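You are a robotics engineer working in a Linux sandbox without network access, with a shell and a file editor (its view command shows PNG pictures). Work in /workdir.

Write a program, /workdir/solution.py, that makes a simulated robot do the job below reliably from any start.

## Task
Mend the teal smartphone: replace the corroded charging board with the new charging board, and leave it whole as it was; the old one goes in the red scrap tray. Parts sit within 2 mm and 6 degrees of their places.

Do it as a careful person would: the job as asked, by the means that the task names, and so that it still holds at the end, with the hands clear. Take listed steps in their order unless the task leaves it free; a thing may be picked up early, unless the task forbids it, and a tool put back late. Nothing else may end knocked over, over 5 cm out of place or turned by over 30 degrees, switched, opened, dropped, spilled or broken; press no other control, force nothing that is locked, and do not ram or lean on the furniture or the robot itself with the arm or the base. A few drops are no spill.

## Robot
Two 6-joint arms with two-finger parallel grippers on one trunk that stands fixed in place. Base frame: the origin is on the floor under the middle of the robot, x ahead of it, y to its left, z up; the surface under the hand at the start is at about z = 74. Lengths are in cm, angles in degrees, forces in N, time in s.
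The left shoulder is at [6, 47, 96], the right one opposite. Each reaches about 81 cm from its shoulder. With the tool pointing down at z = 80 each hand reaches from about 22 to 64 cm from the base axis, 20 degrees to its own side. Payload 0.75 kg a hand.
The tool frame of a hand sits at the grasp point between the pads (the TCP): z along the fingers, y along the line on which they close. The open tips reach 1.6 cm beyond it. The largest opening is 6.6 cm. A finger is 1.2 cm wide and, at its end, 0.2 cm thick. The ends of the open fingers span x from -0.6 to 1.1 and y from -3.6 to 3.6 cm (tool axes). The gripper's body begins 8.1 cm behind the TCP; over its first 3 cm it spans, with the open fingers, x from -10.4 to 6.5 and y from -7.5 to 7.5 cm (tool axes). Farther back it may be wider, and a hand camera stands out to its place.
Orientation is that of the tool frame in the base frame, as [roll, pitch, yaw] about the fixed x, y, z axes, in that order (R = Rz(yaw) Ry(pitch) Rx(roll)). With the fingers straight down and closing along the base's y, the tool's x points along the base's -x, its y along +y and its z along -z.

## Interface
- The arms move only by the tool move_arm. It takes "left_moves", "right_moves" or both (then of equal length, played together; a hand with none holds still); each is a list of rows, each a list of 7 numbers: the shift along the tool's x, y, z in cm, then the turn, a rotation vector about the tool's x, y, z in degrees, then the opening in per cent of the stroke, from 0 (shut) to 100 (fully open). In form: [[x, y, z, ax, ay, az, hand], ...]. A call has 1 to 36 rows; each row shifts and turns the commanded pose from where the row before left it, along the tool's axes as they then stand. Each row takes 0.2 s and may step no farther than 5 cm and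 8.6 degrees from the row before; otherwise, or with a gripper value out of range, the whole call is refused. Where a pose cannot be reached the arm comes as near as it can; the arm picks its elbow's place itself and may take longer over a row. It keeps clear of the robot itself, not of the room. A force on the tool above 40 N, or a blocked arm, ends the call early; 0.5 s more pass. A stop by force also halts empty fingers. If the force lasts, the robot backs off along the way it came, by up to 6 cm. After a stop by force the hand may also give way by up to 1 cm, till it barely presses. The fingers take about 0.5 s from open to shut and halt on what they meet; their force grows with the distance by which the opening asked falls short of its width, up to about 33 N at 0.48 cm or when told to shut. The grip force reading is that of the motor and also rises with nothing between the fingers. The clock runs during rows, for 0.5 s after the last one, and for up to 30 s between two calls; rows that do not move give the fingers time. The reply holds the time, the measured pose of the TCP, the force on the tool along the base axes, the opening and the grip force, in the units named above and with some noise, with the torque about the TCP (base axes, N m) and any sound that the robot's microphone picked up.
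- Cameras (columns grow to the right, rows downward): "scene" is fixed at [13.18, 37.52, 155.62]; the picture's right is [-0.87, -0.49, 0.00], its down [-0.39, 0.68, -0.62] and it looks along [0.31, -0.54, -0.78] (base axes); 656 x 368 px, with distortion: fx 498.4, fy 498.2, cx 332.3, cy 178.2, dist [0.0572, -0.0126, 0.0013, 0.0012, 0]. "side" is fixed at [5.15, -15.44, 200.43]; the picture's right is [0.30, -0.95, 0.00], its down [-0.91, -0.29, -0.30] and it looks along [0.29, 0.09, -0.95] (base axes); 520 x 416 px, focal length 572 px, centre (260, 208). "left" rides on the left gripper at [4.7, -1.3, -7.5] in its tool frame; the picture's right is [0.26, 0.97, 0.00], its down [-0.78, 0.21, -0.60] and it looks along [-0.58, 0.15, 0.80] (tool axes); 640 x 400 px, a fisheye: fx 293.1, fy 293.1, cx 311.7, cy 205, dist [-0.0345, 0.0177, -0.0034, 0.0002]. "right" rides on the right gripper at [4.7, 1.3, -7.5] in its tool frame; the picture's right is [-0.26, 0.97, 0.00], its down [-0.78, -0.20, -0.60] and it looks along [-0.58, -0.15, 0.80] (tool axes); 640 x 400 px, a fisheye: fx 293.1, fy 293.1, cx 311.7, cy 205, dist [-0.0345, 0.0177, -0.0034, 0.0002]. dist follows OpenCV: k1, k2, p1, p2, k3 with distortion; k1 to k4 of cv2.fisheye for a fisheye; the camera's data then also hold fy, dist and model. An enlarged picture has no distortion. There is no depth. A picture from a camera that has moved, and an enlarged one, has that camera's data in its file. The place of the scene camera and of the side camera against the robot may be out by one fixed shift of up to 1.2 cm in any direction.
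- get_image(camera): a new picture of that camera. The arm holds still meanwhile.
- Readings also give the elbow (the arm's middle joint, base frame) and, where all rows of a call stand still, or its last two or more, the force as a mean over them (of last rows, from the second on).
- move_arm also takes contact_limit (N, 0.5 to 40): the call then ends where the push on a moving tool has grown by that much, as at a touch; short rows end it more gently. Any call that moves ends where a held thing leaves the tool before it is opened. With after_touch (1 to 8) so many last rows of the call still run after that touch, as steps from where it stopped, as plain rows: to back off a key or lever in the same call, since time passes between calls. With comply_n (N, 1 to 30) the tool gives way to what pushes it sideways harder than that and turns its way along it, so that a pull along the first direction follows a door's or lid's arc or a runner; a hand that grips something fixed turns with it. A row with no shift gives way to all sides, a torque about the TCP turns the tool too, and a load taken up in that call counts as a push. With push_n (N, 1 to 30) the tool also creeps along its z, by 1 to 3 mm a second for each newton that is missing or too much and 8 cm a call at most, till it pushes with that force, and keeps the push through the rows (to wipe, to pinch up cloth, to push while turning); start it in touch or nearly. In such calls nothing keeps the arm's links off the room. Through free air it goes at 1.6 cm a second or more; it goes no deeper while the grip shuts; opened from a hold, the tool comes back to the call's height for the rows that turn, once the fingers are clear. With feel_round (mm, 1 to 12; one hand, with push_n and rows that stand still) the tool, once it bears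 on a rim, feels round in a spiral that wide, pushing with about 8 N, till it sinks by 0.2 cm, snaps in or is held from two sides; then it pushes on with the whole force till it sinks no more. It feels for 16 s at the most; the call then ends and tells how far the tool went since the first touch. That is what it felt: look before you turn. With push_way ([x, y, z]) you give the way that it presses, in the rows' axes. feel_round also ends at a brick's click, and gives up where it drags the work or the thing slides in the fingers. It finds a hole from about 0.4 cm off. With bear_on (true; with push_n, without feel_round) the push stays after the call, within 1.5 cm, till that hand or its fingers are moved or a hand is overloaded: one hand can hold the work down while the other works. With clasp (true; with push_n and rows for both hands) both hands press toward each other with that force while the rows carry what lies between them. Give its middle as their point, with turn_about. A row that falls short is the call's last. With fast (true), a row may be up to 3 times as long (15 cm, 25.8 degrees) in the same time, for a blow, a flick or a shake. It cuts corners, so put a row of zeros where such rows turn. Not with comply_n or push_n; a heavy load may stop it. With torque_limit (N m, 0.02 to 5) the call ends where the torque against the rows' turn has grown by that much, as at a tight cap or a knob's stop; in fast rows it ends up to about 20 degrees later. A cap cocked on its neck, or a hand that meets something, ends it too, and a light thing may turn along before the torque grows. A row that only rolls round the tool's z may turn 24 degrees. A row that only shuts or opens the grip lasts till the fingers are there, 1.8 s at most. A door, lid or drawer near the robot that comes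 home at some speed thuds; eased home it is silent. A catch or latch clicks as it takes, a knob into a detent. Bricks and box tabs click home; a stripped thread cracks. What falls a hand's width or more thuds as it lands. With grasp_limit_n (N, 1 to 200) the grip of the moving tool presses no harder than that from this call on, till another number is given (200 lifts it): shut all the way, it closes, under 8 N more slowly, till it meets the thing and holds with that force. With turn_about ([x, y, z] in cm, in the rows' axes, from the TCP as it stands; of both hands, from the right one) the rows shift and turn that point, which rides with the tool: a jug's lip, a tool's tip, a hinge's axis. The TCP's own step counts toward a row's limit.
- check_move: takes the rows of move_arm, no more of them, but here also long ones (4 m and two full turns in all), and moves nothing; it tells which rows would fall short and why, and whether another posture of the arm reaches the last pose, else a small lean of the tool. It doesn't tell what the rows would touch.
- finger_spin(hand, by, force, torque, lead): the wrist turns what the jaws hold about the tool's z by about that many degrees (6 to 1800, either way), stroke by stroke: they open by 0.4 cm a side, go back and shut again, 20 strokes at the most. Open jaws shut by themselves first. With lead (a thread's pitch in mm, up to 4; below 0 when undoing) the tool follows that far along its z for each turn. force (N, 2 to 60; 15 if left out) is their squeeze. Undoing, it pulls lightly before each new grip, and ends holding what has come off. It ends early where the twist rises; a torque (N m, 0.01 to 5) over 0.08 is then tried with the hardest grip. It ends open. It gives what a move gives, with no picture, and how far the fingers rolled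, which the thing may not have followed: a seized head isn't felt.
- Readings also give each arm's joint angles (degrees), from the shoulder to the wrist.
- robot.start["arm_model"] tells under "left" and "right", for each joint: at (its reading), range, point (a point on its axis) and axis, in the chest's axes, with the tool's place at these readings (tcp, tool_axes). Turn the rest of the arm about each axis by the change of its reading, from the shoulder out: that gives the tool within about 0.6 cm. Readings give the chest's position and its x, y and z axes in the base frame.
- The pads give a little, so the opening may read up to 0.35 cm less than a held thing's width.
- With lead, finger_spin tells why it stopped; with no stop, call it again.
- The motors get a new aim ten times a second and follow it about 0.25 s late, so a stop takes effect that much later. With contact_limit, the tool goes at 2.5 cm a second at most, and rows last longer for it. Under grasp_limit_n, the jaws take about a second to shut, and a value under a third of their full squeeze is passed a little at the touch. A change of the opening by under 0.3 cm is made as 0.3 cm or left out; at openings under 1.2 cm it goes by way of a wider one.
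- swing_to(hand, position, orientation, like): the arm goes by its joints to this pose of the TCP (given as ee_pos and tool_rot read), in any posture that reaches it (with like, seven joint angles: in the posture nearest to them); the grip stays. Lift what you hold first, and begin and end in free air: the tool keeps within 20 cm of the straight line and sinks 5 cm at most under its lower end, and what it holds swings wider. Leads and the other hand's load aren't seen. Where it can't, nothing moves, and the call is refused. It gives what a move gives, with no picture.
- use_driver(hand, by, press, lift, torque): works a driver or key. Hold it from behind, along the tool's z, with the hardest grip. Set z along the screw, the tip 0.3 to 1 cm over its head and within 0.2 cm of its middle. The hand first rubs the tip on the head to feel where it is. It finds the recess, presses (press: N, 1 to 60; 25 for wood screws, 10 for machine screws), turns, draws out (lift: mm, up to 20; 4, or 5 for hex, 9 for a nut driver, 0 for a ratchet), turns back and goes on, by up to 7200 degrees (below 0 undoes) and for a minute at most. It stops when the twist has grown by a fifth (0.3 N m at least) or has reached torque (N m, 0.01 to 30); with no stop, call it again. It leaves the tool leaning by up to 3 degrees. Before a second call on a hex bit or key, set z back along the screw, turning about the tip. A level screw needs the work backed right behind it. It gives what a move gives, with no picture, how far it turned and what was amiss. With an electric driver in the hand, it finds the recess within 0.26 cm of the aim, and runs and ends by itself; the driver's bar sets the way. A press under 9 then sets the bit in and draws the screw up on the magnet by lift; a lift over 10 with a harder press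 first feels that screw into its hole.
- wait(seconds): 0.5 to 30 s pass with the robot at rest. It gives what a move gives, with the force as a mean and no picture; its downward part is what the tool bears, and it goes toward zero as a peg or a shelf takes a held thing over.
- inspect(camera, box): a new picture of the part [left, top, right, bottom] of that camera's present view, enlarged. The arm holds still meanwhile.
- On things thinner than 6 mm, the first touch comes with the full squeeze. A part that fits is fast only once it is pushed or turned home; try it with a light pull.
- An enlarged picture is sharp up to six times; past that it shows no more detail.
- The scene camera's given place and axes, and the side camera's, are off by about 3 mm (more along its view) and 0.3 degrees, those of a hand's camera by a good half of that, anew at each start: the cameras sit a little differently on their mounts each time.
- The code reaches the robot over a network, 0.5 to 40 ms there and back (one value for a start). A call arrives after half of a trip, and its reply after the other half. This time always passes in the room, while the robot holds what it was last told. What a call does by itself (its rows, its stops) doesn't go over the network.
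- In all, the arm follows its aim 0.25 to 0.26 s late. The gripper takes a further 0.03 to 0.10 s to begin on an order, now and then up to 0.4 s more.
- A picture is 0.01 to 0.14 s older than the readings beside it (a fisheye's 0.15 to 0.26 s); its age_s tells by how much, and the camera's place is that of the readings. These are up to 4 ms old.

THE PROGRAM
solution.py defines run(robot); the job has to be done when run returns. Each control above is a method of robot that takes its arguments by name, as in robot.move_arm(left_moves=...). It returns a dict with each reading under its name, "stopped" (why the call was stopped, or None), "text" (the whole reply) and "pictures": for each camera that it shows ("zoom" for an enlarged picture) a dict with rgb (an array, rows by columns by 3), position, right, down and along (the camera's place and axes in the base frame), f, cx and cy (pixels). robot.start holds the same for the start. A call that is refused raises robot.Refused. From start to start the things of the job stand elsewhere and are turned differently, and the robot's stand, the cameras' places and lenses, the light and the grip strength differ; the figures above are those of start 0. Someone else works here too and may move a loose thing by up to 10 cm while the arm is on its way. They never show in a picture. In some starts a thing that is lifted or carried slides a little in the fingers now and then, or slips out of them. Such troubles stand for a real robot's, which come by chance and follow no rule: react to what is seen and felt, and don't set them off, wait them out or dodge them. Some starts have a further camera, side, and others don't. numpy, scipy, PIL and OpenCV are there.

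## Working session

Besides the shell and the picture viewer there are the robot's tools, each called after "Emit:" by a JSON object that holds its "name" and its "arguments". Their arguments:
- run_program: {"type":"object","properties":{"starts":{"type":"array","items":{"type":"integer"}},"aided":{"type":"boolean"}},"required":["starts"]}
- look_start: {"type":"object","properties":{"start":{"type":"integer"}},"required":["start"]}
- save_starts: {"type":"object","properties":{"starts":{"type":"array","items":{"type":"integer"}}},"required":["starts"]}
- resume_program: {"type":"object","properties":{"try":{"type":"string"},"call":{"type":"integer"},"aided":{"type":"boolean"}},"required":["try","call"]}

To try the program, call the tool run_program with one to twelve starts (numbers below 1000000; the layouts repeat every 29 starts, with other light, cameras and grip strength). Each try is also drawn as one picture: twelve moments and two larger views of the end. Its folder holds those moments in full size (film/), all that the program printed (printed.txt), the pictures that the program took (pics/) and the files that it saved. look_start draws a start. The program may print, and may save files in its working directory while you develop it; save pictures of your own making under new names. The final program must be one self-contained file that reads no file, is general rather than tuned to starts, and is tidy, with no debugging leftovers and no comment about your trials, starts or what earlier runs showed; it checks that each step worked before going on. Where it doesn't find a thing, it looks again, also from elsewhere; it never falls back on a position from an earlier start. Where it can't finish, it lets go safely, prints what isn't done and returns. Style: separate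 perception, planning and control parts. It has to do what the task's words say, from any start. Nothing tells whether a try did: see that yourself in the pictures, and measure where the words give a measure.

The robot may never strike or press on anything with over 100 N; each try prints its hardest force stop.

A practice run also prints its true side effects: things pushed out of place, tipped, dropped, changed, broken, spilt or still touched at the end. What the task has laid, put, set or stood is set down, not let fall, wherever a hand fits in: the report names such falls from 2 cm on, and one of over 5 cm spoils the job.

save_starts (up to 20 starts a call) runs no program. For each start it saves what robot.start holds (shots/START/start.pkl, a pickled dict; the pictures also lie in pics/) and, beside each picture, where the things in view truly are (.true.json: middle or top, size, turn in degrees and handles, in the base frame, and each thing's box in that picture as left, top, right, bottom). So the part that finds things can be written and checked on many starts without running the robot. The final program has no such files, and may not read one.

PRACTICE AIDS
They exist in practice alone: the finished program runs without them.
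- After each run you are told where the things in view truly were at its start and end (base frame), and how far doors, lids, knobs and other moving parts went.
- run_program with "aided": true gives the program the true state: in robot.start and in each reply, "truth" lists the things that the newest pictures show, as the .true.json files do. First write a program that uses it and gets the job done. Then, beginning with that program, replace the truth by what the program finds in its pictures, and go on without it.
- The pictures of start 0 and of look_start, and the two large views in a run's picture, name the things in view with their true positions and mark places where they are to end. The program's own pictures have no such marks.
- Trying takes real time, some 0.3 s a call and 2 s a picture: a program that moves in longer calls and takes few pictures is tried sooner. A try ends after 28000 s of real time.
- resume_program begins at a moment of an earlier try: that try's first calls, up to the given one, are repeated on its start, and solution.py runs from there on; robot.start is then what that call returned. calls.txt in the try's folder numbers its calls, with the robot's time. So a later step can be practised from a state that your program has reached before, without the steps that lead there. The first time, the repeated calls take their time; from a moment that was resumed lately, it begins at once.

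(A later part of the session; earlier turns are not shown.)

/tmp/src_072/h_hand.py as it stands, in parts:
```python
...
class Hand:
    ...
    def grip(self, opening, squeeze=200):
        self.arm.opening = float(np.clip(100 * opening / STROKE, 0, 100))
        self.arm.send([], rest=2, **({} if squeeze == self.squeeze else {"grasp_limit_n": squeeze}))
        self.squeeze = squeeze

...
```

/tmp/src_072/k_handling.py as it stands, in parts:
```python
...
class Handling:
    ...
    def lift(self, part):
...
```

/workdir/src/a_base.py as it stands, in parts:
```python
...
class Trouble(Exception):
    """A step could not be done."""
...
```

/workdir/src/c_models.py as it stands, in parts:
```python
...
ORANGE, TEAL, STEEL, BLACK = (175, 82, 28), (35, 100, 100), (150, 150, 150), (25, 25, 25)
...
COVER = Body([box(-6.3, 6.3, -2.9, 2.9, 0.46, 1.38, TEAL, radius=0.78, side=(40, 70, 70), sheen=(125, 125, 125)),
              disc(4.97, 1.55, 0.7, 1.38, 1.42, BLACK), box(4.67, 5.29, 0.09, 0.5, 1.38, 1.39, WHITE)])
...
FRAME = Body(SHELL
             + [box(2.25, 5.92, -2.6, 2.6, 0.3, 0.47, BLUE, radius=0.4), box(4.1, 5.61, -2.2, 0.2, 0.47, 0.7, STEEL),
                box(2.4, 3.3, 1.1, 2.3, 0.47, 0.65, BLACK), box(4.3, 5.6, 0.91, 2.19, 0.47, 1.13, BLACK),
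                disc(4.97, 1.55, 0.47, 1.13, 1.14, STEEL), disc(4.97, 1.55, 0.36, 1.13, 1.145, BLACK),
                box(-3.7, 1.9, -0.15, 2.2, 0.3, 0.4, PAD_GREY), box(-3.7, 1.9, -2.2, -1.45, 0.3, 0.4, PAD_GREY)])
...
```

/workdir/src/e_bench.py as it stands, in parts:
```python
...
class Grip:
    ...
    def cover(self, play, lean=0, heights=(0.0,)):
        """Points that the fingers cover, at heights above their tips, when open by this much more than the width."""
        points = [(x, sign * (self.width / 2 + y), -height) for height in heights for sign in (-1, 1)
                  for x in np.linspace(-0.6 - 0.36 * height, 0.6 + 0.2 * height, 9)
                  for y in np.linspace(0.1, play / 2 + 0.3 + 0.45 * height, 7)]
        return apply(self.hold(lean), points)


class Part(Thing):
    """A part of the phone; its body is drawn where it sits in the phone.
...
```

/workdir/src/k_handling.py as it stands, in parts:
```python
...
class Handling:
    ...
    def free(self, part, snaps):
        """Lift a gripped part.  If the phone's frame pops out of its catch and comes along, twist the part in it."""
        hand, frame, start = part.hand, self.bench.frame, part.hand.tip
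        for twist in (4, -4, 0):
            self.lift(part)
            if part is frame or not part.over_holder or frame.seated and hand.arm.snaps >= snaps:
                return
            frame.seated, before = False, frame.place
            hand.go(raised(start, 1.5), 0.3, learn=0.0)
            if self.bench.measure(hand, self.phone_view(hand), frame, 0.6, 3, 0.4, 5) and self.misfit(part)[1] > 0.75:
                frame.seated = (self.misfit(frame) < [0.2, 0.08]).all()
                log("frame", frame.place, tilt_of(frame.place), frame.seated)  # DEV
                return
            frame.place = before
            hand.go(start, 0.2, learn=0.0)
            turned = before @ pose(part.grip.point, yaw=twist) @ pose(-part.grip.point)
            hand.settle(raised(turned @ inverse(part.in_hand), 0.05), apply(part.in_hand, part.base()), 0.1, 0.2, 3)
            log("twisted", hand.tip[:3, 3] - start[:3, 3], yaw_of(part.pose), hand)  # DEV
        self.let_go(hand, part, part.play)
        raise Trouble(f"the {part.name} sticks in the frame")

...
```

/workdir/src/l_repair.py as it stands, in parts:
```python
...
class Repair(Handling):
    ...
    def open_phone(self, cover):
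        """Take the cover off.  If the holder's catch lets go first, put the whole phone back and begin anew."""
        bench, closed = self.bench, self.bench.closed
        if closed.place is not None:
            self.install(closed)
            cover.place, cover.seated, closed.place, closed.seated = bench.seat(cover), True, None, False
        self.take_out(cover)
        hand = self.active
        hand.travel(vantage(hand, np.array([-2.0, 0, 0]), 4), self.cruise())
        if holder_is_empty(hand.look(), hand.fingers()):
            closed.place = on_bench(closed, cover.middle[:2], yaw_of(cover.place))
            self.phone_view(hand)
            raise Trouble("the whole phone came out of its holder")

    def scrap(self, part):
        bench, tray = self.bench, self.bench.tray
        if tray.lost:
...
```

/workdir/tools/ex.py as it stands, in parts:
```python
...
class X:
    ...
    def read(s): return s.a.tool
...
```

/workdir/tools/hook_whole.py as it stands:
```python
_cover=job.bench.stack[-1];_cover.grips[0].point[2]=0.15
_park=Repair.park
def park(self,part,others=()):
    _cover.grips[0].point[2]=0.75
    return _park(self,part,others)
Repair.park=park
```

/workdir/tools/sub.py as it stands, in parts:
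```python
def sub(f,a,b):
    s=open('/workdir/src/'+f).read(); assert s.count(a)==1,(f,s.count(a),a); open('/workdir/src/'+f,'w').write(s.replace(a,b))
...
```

```bash
cd /workdir && cat src/e_bench.py && grep -n "class Part" -A95 src/c_models.py | head -220
```

```text
# ----------------------------------------------------------------------------- perception: what lies on the bench

LEANS = (0, 5, -5, 10, -10, 15, -15, 20, -20, 25, -25, 30, -30)


class Thing:
    """A body with its pose in the holder's frame, or with the hand that holds it.

    Its forms are the bodies as which it may be found, each with its grips.
    Its trail lists where it was lost, and then where it was thought to be found but was not.
    """

    def __init__(self, name, body, place=None, two_sided=False):
        self.name, self.body, self.place, self.two_sided = name, body, place, two_sided
        self.hand, self.in_hand, self.seated, self.lost = None, None, place is not None, False
        self.forms, self.trail = {body: []}, []

    @property
    def tumbled(self):
        return self.body.slope is not None

    @property
    def pose(self):
        return self.hand.tip @ self.in_hand if self.hand else self.place

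    @property
    def middle(self):
        return apply(self.pose, self.body.middle)

    @property
    def wide(self):
        """Whether its size in a picture tells how far away it is."""
        return self.body.high[1] - self.body.low[1] > 3

    @property
    def over_holder(self):
        return not self.tumbled and bool((np.abs(self.middle[:2]) < HOLDER.high[:2] + 1).all())

    def corners(self, margin=0.0):
        low, high = self.body.low - [margin, margin, 0], self.body.high + [margin, margin, 0]
        return np.stack(np.meshgrid(*zip(low, high)), -1).reshape(-1, 3)

    def base(self):
        return self.corners()[::2]

    def move(self, motion):
        if self.hand:
            self.in_hand = rigid(inverse(self.hand.tip) @ motion @ self.pose)
        else:
            self.place = rigid(motion @ self.place)


class Grip:
    """Where the finger tips take a part, with their heading, the part's width there and the leans to try in turn.

    A grip with a last lean serves to tip a tumbled part over, by going on to that lean.
    """

    def __init__(self, point, yaw, width, leans=LEANS, last_lean=None):
        self.point, self.yaw, self.width, self.misses = np.array(point, float), yaw, width, 0
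        self.leans, self.last_lean = leans, last_lean

    def hold(self, lean):
        """The pose of the finger tips on the part."""
        slant = np.sin(np.radians(lean))
        return pose(self.point + turn([0, 0, self.yaw]) @ [0.4 * slant, 0, 0.5 * abs(slant)], attitude(self.yaw, lean))

    def cover(self, play, lean=0, heights=(0.0,)):
        """Points that the fingers cover, at heights above their tips, when open by this much more than the width."""
        points = [(x, sign * (self.width / 2 + y), -height) for height in heights for sign in (-1, 1)
                  for x in np.linspace(-0.6 - 0.36 * height, 0.6 + 0.2 * height, 9)
                  for y in np.linspace(0.1, play / 2 + 0.3 + 0.45 * height, 7)]
        return apply(self.hold(lean), points)


class Part(Thing):
    """A part of the phone; its body is drawn where it sits in the phone.

    Only the first of its grips suits the phone, where the fingers may open by play; the others free it from a corner.
    Outside the phone the finger tips go down to the level of its sole, and then up again by step.
    It is let go hover above its seat, looked at from so many sides, and pushed home at the points listed in presses.
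    Its bed is the loose part that keeps it from going home if that has shifted.
    """

    def __init__(self, name, body, height, grips, play, hover, presses=(), sole=None, step=0.0, squeeze=200, sides=2,
                 bed=None, **options):
        super().__init__(name, body, **{"place": np.eye(4), **options})
        self.bed, self.refusals = bed, 0
        self.forms[body] = [Grip((x, y, height), wrap(yaw + half), width)
                            for half in (0, 180) for x, y, yaw, width in grips]
        self.grip, self.lean, self.play, self.hover, self.presses = self.grips[0], 0, play, hover, presses
        self.sole, self.step, self.squeeze, self.sides = body.low[2] if sole is None else sole, step, squeeze, sides

    @property
    def grips(self):
        return self.forms[self.body]

    @property
    def hold(self):
        return self.grip.hold(self.lean)

    @property
    def misses(self):
        """How often the fingers have come for it since they last took it."""
        return sum(grip.misses for grip in self.grips)

    def start_afresh(self):
        self.trail = []
        for grip in itertools.chain(*self.forms.values()):
            grip.misses = 0


def shapes(things):
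    return [(thing.body, thing.pose) for thing in things]


def triangulate(part, sightings):
    """Correct a part's pose by all the views that showed it, each with where it showed its middle and what else."""
    if len(sightings) > 1:
        part.move(pose(meeting_point([(view.pose[:3, 3], middle) for view, middle, _ in sightings]) - part.middle))
    heading = yaw_of(part.place)
    for view, _, surroundings in sightings:
        pivot = part.place @ pose(part.body.middle)
        result = fit(view, [(part.body, part.place)], *surroundings, pivot, [0.01, 0.01, 0.01, 6, 6, 3], 0.22)
        if result.support > 0.45:
            part.move(result.motion)
    if tilt_of(part.place) < (7 if part.presses else 3.5):
        part.place = pose(part.middle, yaw=heading) @ pose(-part.body.middle)


def tumbled_grips(body):
    """Grips on a tumbled plate.  A raised one is taken near its foot.

    A flat one is taken at its far end to turn it over, or by its middle to bring it into the open first.
    """
    point = np.r_[body.middle[:2], body.low[2] + 0.16]
    if body.slope:
        point[0] -= 0.6 * np.cos(np.radians(body.slope))
        return [Grip(point, yaw, 1.85, way * (10 + np.array(LEANS[:9])), -30 * way) for yaw, way in ((0, 1), (180, -1))]
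    return [grip for yaw in (-90, 90, 0, 180) for grip in
            (Grip(point, yaw, 1.85), Grip(point + turn([0, 0, yaw]) @ [0.55, 0, 0], yaw, 1.85, (-30, -25), 45))]


def tumbled_places(body, eye, point):
    """Poses of a tumbled plate that is seen at a point.  One that leans has slid off the holder's edge."""
    level = BENCH + body.middle[2] - body.low[2]
    middle = eye + (point - eye) * (level - eye[2]) / (point[2] - eye[2])
    gaps = np.abs(middle[:2]) - HOLDER.high[:2]
    headings = 90 * gaps.argmax() + 180 * (middle[gaps.argmax()] > 0) + np.arange(-90, 90, 20)
    if 0 < body.slope < 90:
        headings = headings[3:7] if gaps.max() < 3 else []
    return [pose(middle, yaw=heading) @ pose(-body.middle) for heading in headings]


class Bench:
    """The things of the job, and how pictures tell where they are."""

    def __init__(self):
        on_board = dict(height=0.5, grips=[(-5.2, -2.02, 0, 0.73), (-5.15, -2.02, 90, 1.27)],
                        play=0.77, hover=0.3, sole=0.45)
        self.old = Part("corroded board", OLD_BOARD, **on_board)
        self.new = Part("new board", NEW_BOARD, **on_board, place=None)
        cable = Part("link cable", CABLE, 0.5, [(2.65, -0.8, 0, 1.4), (-4.55, -0.8, 0, 1.4)],
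                     0.8, 0.33, [(-1, -0.8, 0.38)], bed=self.new, two_sided=True)
        battery = Part("battery", BATTERY, 0.63, [(x, 0, 0, 4.4) for x in (-0.9, -2.7, 0.9)] + [(-0.9, 0, 90, 5.6)],
                       0.8, 0.3)
        speaker = Part("loudspeaker", SPEAKER, 0.85, [(-5, 1.55, 0, 1.5), (-5, 1.55, 90, 1.4)],
                       0.6, 0.2, step=0.3, two_sided=True)
        guard = Part("connector guard", GUARD, 0.96, [(-5, -0.55, -90, 1.7), (-5, -0.55, 0, 2.0)],
                     0.6, 0.3, [(-5, -0.55, 1.2)], bed=speaker, two_sided=True)
        guard.forms.update({body: tumbled_grips(body) for body in TUMBLED_GUARD})
        coil = Part("charging coil", COIL, 0.78, [(-0.8, 0, 0, 5.0), (-0.8, 0, 90, 4.0)],
                    0.8, 0.5, squeeze=12, bed=battery, two_sided=True)
        cover = Part("back cover", COVER, 0.75, [(x, 0, 0, 5.8) for x in (-1.5, -4, 3)],
                     0.8, 0.4, [(0, 0, 1.38)], sides=1, bed=coil)
        self.stack = [cable, battery, speaker, guard, coil, cover]
        self.frame = Part("phone's frame", FRAME, 0.18, [(-1.5, 0, 0, 5.8)], 0.8, 0.3, [(0, 0.5, 0.4)])
        self.closed = Part("closed phone", CLOSED_PHONE, 0.18, [(x, 0, 0, 5.8) for x in (-1.5, 1.5)],
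                           0.8, 0.3, cover.presses, sides=1, place=None)
        self.holder, self.tray = Thing("holder", HOLDER, np.eye(4)), Thing("scrap tray", TRAY, two_sided=True)
        self.pad, self.mat = Thing("pad", PAD), Thing("ribbed mat", MAT, two_sided=True)
        self.holder.seated = False

    @property
    def things(self):
        """While the phone has a place as one closed piece, that stands for its parts."""
        phone = [self.frame, self.old, *self.stack] if self.closed.place is None else [self.closed]
        return [self.holder, *phone, self.new, self.tray, self.pad, self.mat]

    def phone(self):
        return [thing for thing in self.things if thing.seated and self.frame.seated]

    def seat(self, part):
        """The pose of a part that sits in the phone, or that of the phone's frame in the holder."""
        return np.eye(4) if part is self.frame else self.frame.place.copy()

    def known(self):
        return [thing for thing in self.things if thing.pose is not None and not thing.lost]

    def held_by(self, hand):
        return next((thing for thing in self.things if thing.hand is hand), None)

    def besides(self, things):
        """The known things other than these.  While the new board stands on its pad, the pad goes with it."""
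        known = self.known()
        mounted = self.new in things and self.new in known and self.pad in known
        mounted = mounted and np.linalg.norm((self.new.middle - self.pad.middle)[:2]) < 1.5
        return [thing for thing in known if thing not in things and not (mounted and thing is self.pad)]

    def loose(self, movers):
        """The other parts whose outline is not sure: they are held, or lie on the holder but not in their seat."""
        return [thing for thing in self.besides(movers)
                if isinstance(thing, Part) and not thing.seated and (thing.hand or thing.over_holder)]

    def surroundings(self, hand, movers=()):
        """The other things as two lists of (body, pose): those whose outline is sure, and the rest."""
        loose = self.loose(movers)
        sure = [thing for thing in self.besides(movers) if thing not in loose]
        return shapes(sure), shapes(loose) + (hand.fingers() if hand else [])

    def match(self, hand, view, movers, *leeway):
        riders = [thing for thing in self.loose(movers) if self.holder in movers and not thing.hand]
        return fit(view, shapes(movers), *self.surroundings(hand, [*movers, *riders]), *leeway, riders=shapes(riders))

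    def anchor(self, hand, view, reach):
        """Correct the hand's pose by where a view shows the holder, and the phone's by its play in the holder."""
        pivot = pose([*np.clip(hand.tip[:2, 3], -5, 5), 0.3])

        def match(reach):
            return self.match(hand, view, [self.holder, *self.phone()], pivot,
                              [reach, reach, reach, 3, 3, 3], reach, 3 * min(reach, 2))

        result = match(reach)
        if result.support < 0.75:
            wider = match(2.5 * reach)
            result = wider if wider.support > result.support + 0.06 else result
        if result.support < (0.38 if reach < 1 else 0.45) or result.count < 70:
            return False
        hand.correct(result.motion)
        view.pose = hand.camera
        result = self.match(hand, view, [self.holder], pivot, [0.05, 0.05, 0.05, 0.5, 0.5, 0.5], 0.15, 0)
        if result.support > 0.6 and result.count > 150:
            hand.correct(result.motion)
            view.pose = hand.camera
        if self.phone():
            result = self.match(hand, view, self.phone(), np.eye(4), [0.05, 0.05, 0.001, 0.01, 0.01, 0.3], 0.15, 0)
            for thing in self.phone() if result.support > 0.55 and result.count > 80 else []:
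                thing.move(result.motion)
        return True

    def measure(self, hand, view, thing, reach, twist, rise, tilt, close_up=False):
        """Correct a thing's pose by a view.  It may be off by reach and twist, and up or down by rise and tilt."""
        pivot = thing.pose @ pose(thing.body.middle)

        def match(rise, tilt):
            return self.match(hand, view, [thing], pivot, [reach, reach, rise, tilt, tilt, max(twist, 1)], reach, twist)

        result = match(rise, tilt) if thing.wide else match(rise if close_up else 0.005, min(tilt, 0.3))
        if result.support < 0.7 and not thing.seated:
            looser = match(max(rise, 0.3), max(tilt, 3.0))
            result = looser if looser.support > result.support + 0.12 else result
        found = result.support > 0.5 and result.count >= 16
        found = found and (thing.hand is not None or self.resembles(hand, view, thing, result.motion) > -0.1)
        if found:
            thing.move(result.motion)
        return found

    def resembles(self, hand, view, thing, motion=np.eye(4)):
        return likeness(view, thing.body, motion @ thing.pose, *self.surroundings(hand, [thing]))

    def sight(self, hand, views, thing, level=0.0):
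        """The best rating and pose, in any of some views, of a thing that stands level."""
        return best_of(entry for view in views for entry in
                       self.identify(hand, view, thing, likely_places(view, thing.body, level, np.zeros(2), 26)))

    def review(self, hand, view):
        """Note just where a view shows the mat and the wide parts on the bench, and which of these are plainly gone."""
        for thing in self.besides([self.holder, self.tray, self.pad]):
            if thing.wide and not (thing.hand or thing.over_holder):
                found = self.measure(hand, view, thing, 1.5, 4, 0.01, 0.1)
                thing.lost = not found and thing is not self.mat and self.resembles(hand, view, thing) < -0.1
        if self.mat.place is None:
            score, place = self.sight(hand, [view], self.mat)
            self.mat.place = place if score > 0.5 else None

    def trace(self, hand, view):
        """Note where a view shows the tray and the wide parts that were laid aside, as someone may have moved them."""
        for thing in [self.tray, *self.stack]:
            if thing.wide and not (thing.hand or thing.over_holder):
                score, place = self.sight(hand, [view], thing, BENCH - thing.body.low[2])
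                log("trace", thing.name, score, place)  # DEV
                if score > 0.55:
                    thing.place, thing.lost = place, False

    def ground(self, points, thing):
        """The height of whatever, other than this thing, lies at these points."""
        eye = np.array([0, 0, 2000.0])
        rays = points * [1, 1, 0] - eye
        rays /= np.linalg.norm(rays, axis=1, keepdims=True)
        scene = [(other.body, pose(-eye) @ other.pose) for other in self.besides([thing]) if not other.hand]
        return np.maximum(eye[2] + cast(scene, rays)[0] * rays[:, 2], BENCH)

    def at_rest(self, thing, place):
        """The pose in which a thing comes to rest on the others if it is let down from a pose."""
        body = thing.body
        x, y = (np.linspace(body.low[k], body.high[k], 9) - body.middle[k] for k in (0, 1))
        grid = np.stack([*np.meshgrid(x, y), np.zeros((9, 9))], -1).reshape(-1, 3)
        centre = pose(apply(place, body.middle) * [1, 1, 0], yaw=yaw_of(place))
        slopes = np.array(list(itertools.product(np.linspace(-0.6, 0.6, 25), repeat=2)))
        levels = (self.ground(apply(centre, grid), thing) - slopes @ grid[:, :2].T).max(1)
        best = (levels + 0.05 * np.abs(slopes).sum(1)).argmin()
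        pitch, roll = np.degrees(np.arctan(slopes[best]))
        return centre @ pose([0, 0, levels[best]], turn([roll, -pitch, 0])) @ pose(-np.r_[body.middle[:2], body.low[2]])

    def behind(self, view, thing, place):
        """A pose shifted along the line of sight to the height at which a thing would come to rest from it."""
        centre = apply(place, thing.body.middle)
        sight = centre - view.pose[:3, 3]
        return pose(sight * (apply(self.at_rest(thing, place), thing.body.middle) - centre)[2] / sight[2]) @ place

    def guesses(self, hand, view, thing, middle, radius):
        """Poses at which a view may show a thing lying on the bench or on something else."""
        body = thing.body
        if thing.tumbled:
            scene = sum(self.surroundings(hand, [thing]), [])
            specks = specks_on_bench(view, scene, middle, radius)[:3] if radius > 2 else [np.r_[middle, BENCH + 0.6]]
            return [place for speck in specks for place in tumbled_places(body, view.pose[:3, 3], speck)]

        def lying(level, middle, radius, **options):
            yaws = range(0, 180 if thing.two_sided else 360, 10 if (body.high - body.low).max() < 6 else 6)
            return likely_places(view, body, level - body.low[2], middle, radius, 3, yaws, **options)

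        places = lying(BENCH, middle, radius) + lying(BENCH, middle, radius, share=0.15)
        if thing is self.tray:
            return places
        places += lying(BENCH + 0.5, middle, radius, ground=None)
        for support, level, colour in ((self.holder, 0.0, ORANGE), (self.holder, 0.7, DARK), (self.tray, -1.0, RED),
                                       (self.mat, -0.3, np.add(PAD_BLUE, GROOVE) / 2), (self.stack[-1], -0.5, TEAL)):
            if support in self.besides([thing]) and np.abs(support.middle[:2] - middle).max() < radius + 7:
                area = (support.middle, 9) if radius > 9 else (middle, radius)
                places += lying(level, *area, ground=colour)
        rests = [self.at_rest(thing, self.behind(view, thing, self.behind(view, thing, place))) for place in places]
        places = rests + [place for place, rest in zip(places, rests) if tilt_of(rest) > 8]
        if thing is self.new:
            places += likely_places(view, body, PEDESTAL, middle, radius)
        if thing.place is not None and thing.over_holder:
            places += [self.seat(thing), self.at_rest(thing, thing.place)]
        return places

    def rate(self, hand, view, thing, place, slack=1.0):
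        """How well a view shows a thing near a pose, and at what pose.  It may lie higher or tilted by the slack."""
        others, vague = self.surroundings(hand, [thing])
        reach = float(np.clip(0.15 * np.linalg.norm((thing.body.high - thing.body.low)[:2]), 0.5, 2))
        tilt = 2 * slack + 0.4 * tilt_of(place)
        pivot = place @ pose(thing.body.middle)
        spread = [1.0, 1.0, 0.1 * slack, 2, 2, 10] if thing.tumbled else [reach, reach, 0.3 * slack, tilt, tilt, 6]
        result = fit(view, [(thing.body, place)], others, vague, pivot, spread, spread[0], spread[5])
        heading = yaw_of(place) if thing.tumbled else 0.0 if thing.place is None else yaw_of(thing.place)
        options = sorted([result.motion @ place, half_turned(thing.body, result.motion @ place)],
                         key=lambda option: abs(wrap(yaw_of(option) - heading)))
        score, place = best_of((likeness(view, thing.body, option, others, vague), option)
                               for option in (options[:1] if thing.two_sided else options))
        twin = {OLD_BOARD: NEW_BOARD, NEW_BOARD: OLD_BOARD, TUMBLED_GUARD[0]: GUARD}.get(thing.body)
        if twin and likeness(view, twin, place, others, vague) > (0.5 if thing.tumbled else score + 0.1):
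            score = 0.0
        score *= np.interp(result.support, [0, 0.65, 1], [0, 1, 1.2])
        return score - self.doubt(view, thing, place, others + vague), place

    def doubt(self, view, thing, place, scene):
        """What speaks against a pose: it is mostly hidden, far from where the thing was lost, or was wrong before.

        So does a tilt of a narrow thing, which hardly shows in a picture, and a blank plate among those of the phone.
        """
        points = apply(place, thing.body.points)
        if thing.tumbled and (np.abs(points.mean(0)[:2]) < FRAME.high[:2]).all():
            return 1.0
        seen = in_sight(view.pose, scene, points) & view.holds(view.project(apply(inverse(view.pose), points)))
        gaps = [np.linalg.norm((apply(place, thing.body.middle) - spot)[:2]) for spot in thing.trail] or [0]
        strayed = 0.25 + 0.03 * max(0.0, gaps[0] - 7) if thing.tumbled else 0.006 * max(0.0, gaps[0] - 11)
        return (0.6 * max(0.0, 0.6 - seen.mean()) + strayed + 0.12 * np.less(gaps[1:], 1.5).sum()
                + 0.003 * tilt_of(place) * (not thing.wide))

    def identify(self, hand, view, thing, guesses):
        """The ratings and poses that come of some guesses, the best first."""
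        rated = [self.rate(hand, view, thing, place, 0.7 if thing.wide else 0.1) for place in guesses]
        return sorted(rated, key=lambda entry: -entry[0])

    def close_up(self, hand, view, thing, place):
        """The best rating and pose of a thing that lies, in whatever way, near a pose."""
        guesses = self.guesses(hand, view, thing, apply(place, thing.body.middle)[:2], 1.5)
        score, place = best_of(self.rate(hand, view, thing, guess) for guess in [place, *guesses])
        sight = apply(place, thing.body.middle) - view.pose[:3, 3]
        lower = [pose(sight * drop / abs(sight[2])) @ place for drop in (0, 0.5, 1.0) if thing.wide]
        return best_of([(score, place)] + [self.rate(hand, view, thing, guess) for guess in lower])
```

```bash
cd /workdir && cat hook_whole.py; cat runs/072_start1020/printed.txt; cat tools/mk.sh
```

```text
Trying again: the right arm stopped in row 10 (right hand): the held thing left the tool; the commanded pose is now the measured one.
Trying again: the new board is not where it was.
Trying again: the right arm stopped in row 9 (right hand): the held thing left the tool; the commanded pose is now the measured one.
Trying again: the fingers did not close well on the link cable.
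Trying again: the fingers do not come down beside the link cable.
Trying again: the link cable is not where it was.
Trying again: the link cable is not where it was.
Trying again: the link cable did not snap home.
Trying again: the link cable cannot be lined up with its seat.
Trying again: the link cable cannot be lined up with its seat.
Stopped: the link cable cannot be lined up with its seat.
Not done: fit the link cable; fit the battery; fit the loudspeaker; fit the connector guard; fit the charging coil; fit the back cover.
#!/bin/bash
cat src/[a-y]_*.py tools/dev.py $1 > solution.pycat: hook_whole.py: No such file or directory
```

```bash
cd /workdir && grep -n "snaps" src/g_arm.py src/h_hand.py; ls tools; cat tools/hook_whole.py; cat tools/dev.py | tail -60
```

```text
src/g_arm.py:11:        self.opening, self.offset, self.snaps = 100.0, np.zeros(6), 0
src/g_arm.py:24:        self.snaps += heard.count("snap") + heard.count("click") - heard.count("pop")
src/h_hand.py:153:        """Push ever harder on what the hand rests on, till it snaps or the force is reached."""
src/h_hand.py:154:        arm, snaps = self.arm, self.arm.snaps
src/h_hand.py:159:            if arm.stopped or arm.snaps > snaps or arm.force[2] > force:
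cand.py
cases.py
closes.py
dev.py
drops.py
dv.py
ev2.sh
eva.py
evc.py
evc.sh
evs.py
evt.py
evu.py
ex.py
final.sh
hook_edge.py
hook_flip.py
hook_jam.py
hook_lost.py
hook_room.py
hook_tumble.py
hook_whole.py
inside.py
lg.sh
lg2.sh
lib0.py
lib1.py
lk.py
mk.sh
mont.py
names.py
ok.py
ov.py
plans.py
plot.py
probe_trunk.py
pv.py
sm.sh
srch.py
sub.py
tumb.py
tv.py
util.py
why.py
wt.py
_cover=job.bench.stack[-1];_cover.grips[0].point[2]=0.15
_park=Repair.park
def park(self,part,others=()):
    _cover.grips[0].point[2]=0.75
    return _park(self,part,others)
Repair.park=park
SHORT={'white battery':'battery','square loudspeaker':'spk','charging coil':'coil','amber link cable':'cable','connector guard':'guard','corroded charging board':'old','teal back cover':'cover','new charging board':'new','smartphone frame':'frame','red scrap tray':'tray'}
SEEN={}
def truth():
    o=[]
    for n,(c,t) in DEV['truth'].items():
        if n in SHORT and c>=DEV['n']-1:
            if DEV['origin'] is None and n=='smartphone frame': DEV['origin']=np.array([*t['centre'][:2],75.4])
            if DEV['origin'] is not None: 
                x=f"{SHORT[n]} {','.join('%g'%v for v in (np.array(t['centre'])-DEV['origin']).round(1)+0)} y{t['yaw']+90:.0f} t{t['tilt']} z{t['foot_top_z'][0]-75.4:.1f}"
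                if SEEN.get(n)!=x: o.append(x)
                SEEN[n]=x
    if o: P('   T',' | '.join(o))
def inject(job,cfg,robot):
    """practice only: let go of carried parts at random, to exercise the recovery"""
    rng=np.random.default_rng(int(abs(robot.start['left_ee_pos'][0]*1000+robot.start['right_ee_pos'][1]*77))+cfg.get('seed',0));done=set();_travel=Hand.travel
    def travel(self,tip,floor):
        part=job.bench.held_by(self)
        if part and np.linalg.norm((tip-self.tip)[:2,3])>3 and len(done)<cfg.get('most',4) and part.name not in done and rng.random()<cfg['slip']*cfg.get('weights',{}).get(part.name,1):
            done.add(part.name)
            if self.tip[2,3]<floor-0.4: self.rise(floor-self.tip[2,3])
            path=self.arm.line(self.tool_for(raised(tip,max(0,floor-tip[2,3]))),2.0);k=int(rng.integers(0,max(1,len(path)-1)))
            if k: self.arm.follow(path[:k],learn=0.0)
            self.arm.opening=min(100.,100*(part.grip.width+0.5)/STROKE);self.arm.follow(path[k:k+3],learn=0.0);self.grip(0,self.squeeze)
            raise Trouble(f'INJECTED slip of the {part.name}')
        return _travel(self,tip,floor)
    if cfg.get('slip'): Hand.travel=travel
    if cfg.get('hook'): exec(open('/workdir/tools/'+cfg['hook']).read(),{**globals(),'job':job})
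def run(robot):
    cfg=json.load(open('/workdir/dev.json'));robot=Spy(robot);first=0
    if cfg.get('resume') and robot.start['time_s']>1:
        u=Upk(open('/workdir/runs/'+cfg['resume'],'rb'));u.robot=robot;job,first,DEV['n'],DEV['origin']=u.load()
        fresh=Bench();job.bench.frame.__class__=Part
        for a,b in zip(job.bench.things,fresh.things):
            for k,v in b.__dict__.items():
                if k not in('place','hand','in_hand','seated','lost','lean') or k not in a.__dict__: a.__dict__[k]=v
        for a in job.bench.things: a.__dict__.pop('grips',None)
        if not hasattr(job.bench,'mat'): job.bench.mat=fresh.mat;job.bench.things.append(fresh.mat)
        for a in job.bench.things:
            if getattr(a,'bed',None) in fresh.things: a.bed=job.bench.things[fresh.things.index(a.bed)]
        for k,v in Repair(robot).__dict__.items(): job.__dict__.setdefault(k,v)
        for h in job.hands:
            if not hasattr(h.arm,"snaps"): h.arm.snaps=0;h.arm.offset=h.arm.offset+[0,0.6,0,0,0,0]
    else: job=Repair(robot)
    t0=time.time();inject(job,cfg,robot)
    try:
        for i,(name,step,args) in enumerate(job.steps()):
            if i<first: continue
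            if i>=cfg.get('stop',99): break
            Pk(open(f's{i}.pkl','wb')).dump((job,i,DEV['n'],DEV['origin']))
            P('=====',i,name,'call',DEV['n'],f'real {time.time()-t0:.0f} cpu {time.process_time():.0f}')
            job.attempt(step,*args) if hasattr(job,'attempt') else step(*args)
            truth()
        Pk(open(f's{i}.pkl' if i>=cfg.get('stop',99) else 'end.pkl','wb')).dump((job,i,DEV['n'],DEV['origin']))
        P('END call',DEV['n'],f'real {time.time()-t0:.0f}')
        if hasattr(job,'finish') and 'stop' not in cfg: job.finish()
    except Exception as e:
        P('FAILED',traceback.format_exc()[-900:]);print('FAILED',repr(e));truth()
        if hasattr(job,'finish') and 'stop' not in cfg: job.finish()
    finally:
        pickle.dump(DEV,open('dev.pkl','wb'))
```

```bash
cd /workdir && wc -l runs/072_start1020/calls.txt; grep -n -i "left the tool\|pop\|snap\|click\|thud\|stopped" runs/072_start1020/calls.txt | cut -c1-260 | head -60; head -3 runs/072_start1020/calls.txt | cut -c1-400; ls runs/072_start1020 runs/072_start1020/pics | head -30
```

```text
1107 runs/072_start1020/calls.txt
1 2.4 s move_arm
2 5.0 s move_arm
3 5.0 s get_image
runs/072_start1020:
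calls.txt
film
film.png
pics
printed.txt
solution.py

runs/072_start1020/pics:
000_left.json
000_left.png
000_right.json
000_right.png
000_scene.json
000_scene.png
000_side.json
000_side.png
003_scene.json
003_scene.png
004_right.json
004_right.png
005_left.json
005_left.png
006_side.json
006_side.png
010_zoom.json
010_zoom.png
012_right.json
012_right.png
016_zoom.json
```

```bash
cd /workdir && cat > /tmp/e.py <<'EOF'
exec(open('tools/sub.py').read())
sub('k_handling.py','''        hand, frame, start = part.hand, self.bench.frame, part.hand.tip
        for twist in (4, -4, 0):
            self.lift(part)
            if part is frame or not part.over_holder or frame.seated and hand.arm.snaps >= snaps:
''','''        hand, frame, start = part.hand, self.bench.frame, part.hand.tip
        inside = part.over_holder and part.grip.width < 2 * FRAME.high[1]
        for twist in (4, -4, 0):
            self.lift(part)
            if not inside or frame.seated and hand.arm.snaps >= snaps:
''')
sub('l_repair.py','''            raise Trouble("the whole phone came out of its holder")
''','''            raise Trouble("the whole phone came out of its holder")
        open_catches = -sum(arm.snaps for arm in self.arms)
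        bench.frame.seated = open_catches < 2
''')
EOF
python3 /tmp/e.py; cat > /tmp/t.py <<'EOF'
import sys
sys.path.insert(0,'/workdir')
exec(''.join(open('/workdir/src/'+f).read() for f in ['a_base.py','b_solid.py','c_models.py']))
print(FRAME.low,FRAME.high,COVER.low,COVER.high)
EOF
python3 /tmp/t.py; cat src/g_arm.py src/h_hand.py
```

```text
[-6.3 -2.9  0. ] [6.3   2.9   1.145] [-6.3  -2.9   0.46] [6.3  2.9  1.42]
class Arm:
    """One soft arm.  Its joints stick within a band about their aim, so each aim is led by that band."""

    BAND, WIDENING = np.array([0.17, 1.19, 0.3, 0.08, 0.24, 0.12]), np.array([0, 0.012, -0.011, 0, 0, 0])
    SAG, SAGGING = np.array([0, -0.6, 0, 0, 0, 0]), np.array([0, -0.025, 0, 0, 0, 0])
    TOLERANCE = np.array([0.03, 0.03, 0.08, 0.8, 0.8, 0.5])
    RELUCTANCE = np.array([3.0, 2.0, 1.5, 0.4, 0.5, 0.3])

    def __init__(self, robot, side):
        self.robot, self.side, self.chain = robot, side, Chain(robot.start, side)
        self.opening, self.offset, self.snaps = 100.0, np.zeros(6), 0
        self.note(robot.start)
        self.aim = self.tool.copy()

    def note(self, reply):
        """Take over the readings of a reply."""
        side = self.side
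        rotation = Rotation.from_euler("xyz", reply[side + "_tool_rot"], degrees=True).as_matrix()
        self.tool = pose(reply[side + "_ee_pos"], rotation)
        self.joints = self.chain.solve(self.tool, np.array(reply[side + "_joint angles"])[Chain.LIVE])
        self.gap, self.force = reply[side + "_finger_gap"], np.array(reply[side + "_force"])
        self.stopped = reply.get("stopped")
        heard = " ".join(line for line in reply.get("text", "").split("\n") if line.startswith("heard"))
        self.snaps += heard.count("snap") + heard.count("click") - heard.count("pop")

    def send(self, aims, rest=0, **options):
        """Run through these joint aims, one row for each."""
        rows = []
        for joints in aims:
            target = self.chain.forward(joints)[0]
            step = step_of(inverse(self.aim) @ target)
            for left in range(int(max(np.linalg.norm(step[:3]) / 4.5, np.linalg.norm(step[3:]) / 8) + 1), 0, -1):
                step = (step_of(inverse(self.aim) @ target) / left).round(2)
                self.aim = self.aim @ nudge(step)
                rows.append([*map(float, step), self.opening])
        rows += [[0.0] * 6 + [self.opening]] * rest
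        for first in range(0, len(rows), 36):
            reply = self.robot.move_arm(**{self.side + "_moves": rows[first:first + 36]}, **options)
            self.note(reply)
            if self.stopped:
                self.aim = self.tool.copy()
                return
            if "out of reach" in reply["text"]:
                self.stopped = "stopped short of a pose out of its reach"
                self.aim = self.chain.forward(self.joints + self.lead(self.joints, np.sign(aims[-1] - self.joints)))[0]
                return

    def lead(self, joints, way):
        """How far the aims must lie beyond the joints to move them a given way; that grows with the arm's reach."""
        reach = np.linalg.norm((apply(self.chain.forward(joints)[0], self.chain.wrist) - self.chain.shoulder)[:2])
        return self.offset + self.SAG + self.SAGGING * (reach - 44) + (self.BAND + self.WIDENING * (reach - 44)) * way

    def follow(self, path, rest=0, learn=0.5, **options):
        """Move through a list of joint positions."""
        ways = np.tanh(np.diff([self.joints, *path], axis=0) / 0.06)
        self.send([joints + self.lead(joints, way) for joints, way in zip(path, ways)], rest, **options)
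        if not self.stopped:
            self.offset = np.clip(self.offset + learn * np.clip(path[-1] - self.joints, -0.8, 0.8), -1.5, 1.5)

    def line(self, goal, pace):
        """Joint positions along the straight way to a tool pose, drawn in where that would stretch the arm further."""
        chain, joints, end = self.chain, self.joints, self.chain.posture(goal)
        count = int(max(np.linalg.norm(miss(goal, self.tool)[:3]) / pace, np.abs(end - joints)[3:].max() / 7.5) + 1)
        path, farthest = [], max(chain.stretch(self.tool), chain.stretch(goal), REACH)
        for share in np.arange(1, count + 1) / count:
            between = chain.forward(self.joints + share * (end - self.joints))[0]
            between[:3, 3] = self.tool[:3, 3] + share * (goal[:3, 3] - self.tool[:3, 3])
            outward = (apply(between, chain.wrist) - chain.shoulder)[:2]
            between[:2, 3] -= outward * max(0.0, chain.stretch(between) / farthest - 1)
            joints = chain.solve(between, joints)
            path.append(joints)
        return path

    def stand_aside(self, inward=0.0):
        """Go to a pose high on the arm's own side, out of the way of the other arm and of the cameras."""
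        self.opening, (x, y, z) = 100.0, self.chain.shoulder
        self.follow(self.line(pose([x + 30, 0.8 * y - inward * np.sign(y), z], attitude()), 4.0), rest=2)

    def near(self, goal, point):
        """Joints close to the present ones that put a point of the tool where it is at the goal pose."""
        joints = self.joints.copy()
        for _ in range(3):
            tool, jacobian = self.chain.forward(joints)
            jacobian[:3] += np.radians(np.cross(jacobian[3:].T, tool[:3, :3] @ point)).T
            error = miss(goal @ pose(point), tool @ pose(point))
            joints += np.linalg.lstsq(np.r_[jacobian / self.TOLERANCE[:, None], np.diag(self.RELUCTANCE)],
                                      np.r_[error / self.TOLERANCE, self.RELUCTANCE * (self.joints - joints)],
                                      rcond=None)[0]
        return joints


TIP = pose([0.4, 0, 1.59])
STROKE = 6.6
OPEN_FINGERS = [(FINGERS[sign], pose([0, sign * STROKE / 2, 0])) for sign in (-1, 1)]
SINK, BEAR = np.array([0, 1, 0, 0, 0, 0]), np.array([0, 1, 0.35, 0, 0, 0])


def attitude(yaw=0.0, lean=0.0):
    """Fingers down and closing across the given heading, with their tips leaning toward it."""
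    return turn([0, 0, yaw]) @ turn([0, -lean, 0]) @ np.diag([-1.0, 1.0, -1.0])


def raised(place, height):
    return pose([0, 0, height]) @ place


class Hand:
    """An arm with its fingers and its camera.  It is steered by the pose of its finger tips in the holder's frame."""

    def __init__(self, arm, holder):
        self.robot, self.side, self.arm = arm.robot, arm.side, arm
        self.lens = View(arm.robot.start["pictures"][arm.side])
        self.mount, self.base = inverse(arm.chain.tool) @ self.lens.pose, inverse(holder)
        self.shift, self.skew = np.zeros(3), np.eye(3)
        self.oriented, self.clarity, self.squeeze = False, 0.55, 200

    @property
    def tip(self):
        read = self.base @ self.arm.tool @ TIP
        return pose(read[:3, 3] + self.shift, self.skew @ read[:3, :3])

    @property
    def camera(self):
        return self.tip @ inverse(TIP) @ self.mount

    @property
    def lowest(self):
        """The height of the lower corner of the finger tips."""
        return self.tip[2, 3] - 0.5 * abs(self.tip[2, 0])

    def fingers(self):
        return [(FINGERS[sign], self.tip @ inverse(TIP) @ pose([0, sign * self.arm.gap / 2, 0])) for sign in (-1, 1)]

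    def tool_for(self, tip):
        return inverse(self.base) @ pose(tip[:3, 3] - self.shift, self.skew.T @ tip[:3, :3]) @ inverse(TIP)

    def correct(self, motion):
        """Take into account that the fixed things appear moved by this much."""
        true, tip = inverse(motion) @ self.tip, self.tip
        self.shift = self.shift + true[:3, 3] - tip[:3, 3]
        self.skew = turn(turn_of(true[:3, :3] @ tip[:3, :3].T @ self.skew))

    def distance(self, point):
        """How far a point is from the shoulder, on the level."""
        return np.linalg.norm((point - apply(self.base, self.arm.chain.shoulder))[:2])

    def stretch(self, tip):
        """How far the arm has to reach for a pose; infinite if it would meet the trunk or a joint's end."""
        chain, tool = self.arm.chain, self.tool_for(tip)
        stretch = chain.stretch(tool)
        if stretch > 60 or chain.room(tool) < 0:
            return stretch if stretch > 60 else np.inf
        joints = chain.posture(tool)
        return stretch if ((joints > chain.range[:, 0] + 4) & (joints < chain.range[:, 1] - 4)).all() else np.inf

    def look(self, points=None, least=110):
        """A picture, enlarged so that it holds these points if any are given."""
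        self.arm.note(self.robot.wait(seconds=0.5))
        if points is None:
            view = View(self.robot.get_image(camera=self.side)["pictures"][self.side])
        else:
            view = enlarge(self.robot, self.side, self.lens, apply(inverse(self.camera), points), least)
        view.pose = self.camera
        return view

    def calibrate(self):
        """Find how the camera sits on the hand from a picture of the open fingers, if that is the clearest so far."""
        view = self.look(np.concatenate([apply(place, body.corners[:4]) for body, place in self.fingers()]), 280)
        result = fit(view, self.fingers(), [], [], self.tip, [0.4, 0.4, 0.4, 0.2, 0.2, 0.2], reach=0.6)
        log("calibrate", result.support, step_of(inverse(self.tip) @ result.motion @ self.tip)[:3])  # DEV
        if result.support > self.clarity:
            self.mount, self.clarity = inverse(result.motion @ self.tip @ inverse(TIP)) @ self.camera, result.support

    def check(self):
        if self.arm.stopped:
            raise Trouble(f"the {self.side} arm {self.arm.stopped}")

    def grip(self, opening, squeeze=200):
        self.arm.opening = float(np.clip(100 * opening / STROKE, 0, 100))
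        self.arm.send([], rest=2, **({} if squeeze == self.squeeze else {"grasp_limit_n": squeeze}))
        self.squeeze = squeeze

    def go(self, tip, pace=3.0, **options):
        self.arm.follow(self.arm.line(self.tool_for(tip), pace), **options)
        self.check()

    def rise(self, height, pace=1.0, **options):
        self.go(raised(self.tip, height), pace, **{"learn": 0.0, **options})

    def travel(self, tip, floor):
        """Go to a pose in free air, no lower than the floor on the way, and come to rest for a picture."""
        far, pace = np.linalg.norm((tip - self.tip)[:2, 3]) > 1.5, 3.0 if self.arm.opening else 2.0
        if far and self.tip[2, 3] < floor - 0.4:
            self.rise(floor - self.tip[2, 3])
        if far and tip[2, 3] < floor - 0.3:
            self.go(raised(tip, floor - tip[2, 3]), pace)
            self.go(tip, pace=1.0, rest=1)
        else:
            self.go(tip, pace, rest=2)

    def step(self, tip, point=(0, 0, 0), **options):
        """One small move that puts a point, given in the frame of the tips, where it is at this pose."""
        joints = self.arm.near(self.tool_for(tip), apply(TIP, point))
        self.arm.follow([(joints + self.arm.joints) / 2, joints], **options)
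        self.check()

    def touch(self):
        """Sink till something bears the hand.  Only the shoulder is moved, so the tips do not slide once in touch."""
        arm = self.arm
        for _ in range(5):
            joints, level = arm.joints, self.tip[2, 3]
            drop_per_degree = -arm.chain.forward(joints)[1][2] @ SINK
            arm.follow([joints + angle * SINK for angle in (0.33, 0.66, 1.0)], learn=0.0)
            self.check()
            if (arm.joints - joints) @ SINK < 0.4 or level - self.tip[2, 3] < 0.3 * drop_per_degree:
                return
        raise Trouble(f"the {self.side} hand feels nothing under it")

    def slide(self, shift):
        """Move along what the hand rests on, bearing on it with a few newtons."""
        path = self.arm.line(self.tool_for(pose(shift) @ self.tip), 0.5)
        self.arm.follow([joints + 0.8 * SINK for joints in path], rest=1, learn=0.0)
        self.check()

    def ease(self):
        """Take the weight off what the hand rests on, so that the fingers can slide on it."""
        arm, level = self.arm, self.tip[2, 3]
        for share in (0.4, 0.0):
            arm.send([arm.joints + arm.lead(arm.joints, -share * SINK)], rest=1)
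            self.check()
            if self.tip[2, 3] < level + 0.1:
                return
            self.touch()

    def relax(self):
        """Let no joint pull hard, so that the hand neither creeps nor springs while the fingers move."""
        arm = self.arm
        arm.offset[0] = 0.0
        pull = arm.chain.solve(arm.aim, arm.joints) - arm.joints - arm.lead(arm.joints, 0.0)
        arm.send([arm.joints + arm.lead(arm.joints, 0.4 * np.clip(pull / arm.BAND, -1, 1))])
        self.check()

    def bear(self, force):
        """Push ever harder on what the hand rests on, till it snaps or the force is reached."""
        arm, snaps = self.arm, self.arm.snaps
        start = arm.joints + arm.lead(arm.joints, SINK)
        for angle in np.arange(1.5, 6.0, 0.6):
            arm.send([start + angle * BEAR], rest=2)
            log("bear", angle, self)  # DEV
            if arm.stopped or arm.snaps > snaps or arm.force[2] > force:
                break

    def settle(self, tip, points, across, upright, tries=4):
        """Step toward a pose till the readings put these points within the given distances of their goals."""
        for _ in range(tries):
            self.step(tip, np.mean(points, 0), rest=1)
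            errors = apply(self.tip, points) - apply(tip, points)
            if np.linalg.norm(errors[:, :2], axis=1).max() < across and abs(errors[:, 2].mean()) < upright:
                break
```

```bash
cd /workdir && cat > /tmp/e.py <<'EOF'
exec(open('tools/sub.py').read())
sub('k_handling.py','''        inside = part.over_holder and part.grip.width < 2 * FRAME.high[1]
''','''        inside = part.over_holder and part not in (frame, self.bench.cover, self.bench.closed)
''')
sub('e_bench.py','''        cover = Part("back cover", COVER, 0.75, [(x, 0, 0, 5.8) for x in (-1.5, -4, 3)],
                     0.8, 0.4, [(0, 0, 1.38)], sides=1, bed=coil)
        self.stack = [cable, battery, speaker, guard, coil, cover]
''','''        self.cover = Part("back cover", COVER, 0.75, [(x, 0, 0, 5.8) for x in (-1.5, -4, 3)],
                          0.8, 0.4, [(0, 0, 1.38)], sides=1, bed=coil)
        self.stack = [cable, battery, speaker, guard, coil, self.cover]
''')
sub('e_bench.py','''0.8, 0.3, cover.presses, sides=1, place=None)''','''0.8, 0.3, self.cover.presses, sides=1, place=None)''')
sub('e_bench.py','''(self.stack[-1], -0.5, TEAL)''','''(self.cover, -0.5, TEAL)''')
EOF
python3 /tmp/e.py; cat tools/lg2.sh; ls runs/078_start2117 | head -20; for d in runs/0[5-7]*_start*; do f=$d/log.txt; [ -f $f ] && awk -v d=$d '/^===== /{s=$2} /^ *frame |twisted/{ if (s==1) print d, s, substr($0,1,110)}' $f; done | head -20
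```

```text
#!/bin/bash
# lg2.sh RUN from to
awk -v a=$2 -v b=$3 '{if($1+0>0)n=$1+0; if(n>=a&&n<=b)print}' /workdir/runs/$1/out.txt | grep -v "   T [^g]*$" | sed 's/   T .*guard\([^|]*\).*/   T guard\1/; s/connector guard/guard/; s/  */ /g' | grep -v "^ T [^g]" | cut -c1-${4:-130}
calls.txt
dev.pkl
film
film.png
out.txt
pics
printed.txt
s0.pkl
s1.pkl
solution.py
```

```bash
cd /workdir && for d in runs/0[4-7]*_start*; do f=$d/out.txt; [ -f $f ] && awk -v d=$d '/===== /{s=$0; sub(/.*===== /,"",s); s=s+0} / frame \[|twisted|heard.*pop/{ if (s==1) print d, s, substr($0,1,120)}' $f; done | awk '{c[$1]++; l[$1]=l[$1]"\n"$0} END{for(k in c) if (c[k]>1) print l[k]}' | grep -v "078_\|07[4-7]_" | head -40
```

```text
runs/066_start2090 1 30   !! ['heard: pop'] None
runs/066_start2090 1 32   !! ['heard: pop'] None





runs/069_start2099 1 23   !! ['heard: pop'] None
runs/069_start2099 1 25   !! ['heard: pop'] None
```

```bash
cd /workdir && for r in 066_start2090 069_start2099; do awk '{if($1+0>0)n=$1+0; if(n>=20&&n<=60)print}' runs/$r/out.txt | cut -c1-150 | grep -v "^ *[0-9]* *   T\|resembles\|misfit" | head -30; echo; done
```

```text
24 pick back cover 1.07 [-0.05 -0.04 -1.18] | l tip [-1.3  -0.05  2.06] F [ 5. -6.  4.] gap 6.61 off [0.2 0.5]
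28 pick back cover 0.0 [0.07 0.07 0.  ] | l tip [-1.42  0.06  0.88] F [-4.  7.  4.] gap 6.61 off [0.3 0.4]
29 relaxed [0.13 0.21 0.02]
30   !! ['heard: pop'] None
30 grip 15 0 0.8 [0.14 0.03 0.01] | l tip [-1.48  0.02  0.87] F [  7. -11.   1.] gap 5.71 off [-0.3  0.3]
31   !! ['heard: snap'] None
31 lift 0.45 [-0.02  0.04  0.05]
32   !! ['heard: pop'] None
32 lift 1.0 [-0.09  0.13  0.62]
36 spot check back cover 4961 0 0
40 set back cover 0.06 | l tip [-14.35   1.61  -0.93] F [-5.  7. 10.] gap 5.71 off [1.2 0.4]
46 lies back cover [-14.46   0.43  -0.97] -89.76 1.59
===== 2 take out the charging coil call 46 real 205 cpu 42
55 pick charging coil 0.78 [ 0.06  0.09 -0.69] | l tip [-0.75  0.09  1.63] F [  7. -11.   2.] gap 5.8 off [-0.2  0.2]
58 pick charging coil 0.0 [ 0.   -0.07  0.05] | l tip [-0.7  -0.07  0.9 ] F [ 1. -1.  4.] gap 5.8 off [0.3 0.7]
59 relaxed [-0.04 -0.05  0.1 ]
60 grip 15 0 0.8 [-0.05 -0.06  0.09] | l tip [-0.65 -0.06  0.86] F [-5.  9.  1.] gap 4.97 off [-0.5  0.6]

21 pick back cover 0.0 [0.01 0.04 0.02] | r tip [-1.36  0.04  0.86] F [-3. -2.  4.] gap 6.59 off [0.1 1. ]
22 relaxed [-0.07 -0.1   0.03]
23   !! ['heard: pop'] None
23 grip 15 0 0.8 [-0.03 -0.02  0.03] | r tip [-1.33 -0.01  0.85] F [ 9. 12.  2.] gap 5.73 off [-0.4  0.6]
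24   !! ['heard: snap'] None
24 lift 0.45 [ 0.01 -0.02  0.05]
25   !! ['heard: pop'] None
25 lift 1.0 [-0.03 -0.05  0.39]
26 lift 2.0 [-0.03 -0.16  1.82]
30 spot check back cover 5778 0 0
34 set back cover -0.05 | r tip [-18.44  -3.7   -1.06] F [-4. -8. 11.] gap 5.73 off [1.3 0.4]
40 lies back cover [-17.1   -3.68  -0.89] 0.4 0.44
===== 2 take out the charging coil call 40 real 258 cpu 37
49 pick charging coil 0.78 [ 0.    0.04 -0.8 ] | r tip [-0.69  0.05  1.74] F [ 2.  4. -3.] gap 5.79 off [-1.4  0.4]
52 pick charging coil 0.0 [-0.01  0.01  0.01] | r tip [-0.66  0.01  0.92] F [-2. -1.  5.] gap 5.79 off [0.2 0.8]
53 relaxed [-0.    0.01  0.03]
54 grip 15 0 0.8 [-0.01  0.03  0.02] | r tip [-0.66  0.04  0.91] F [-6. -7.  1.] gap 4.96 off [-0.5  0.6]
55 lift 0.45 [-0.07 -0.06  0.34]
56 lift 1.0 [-0.07 -0.14  0.91]
60 spot check charging coil 2991 0 1525
```

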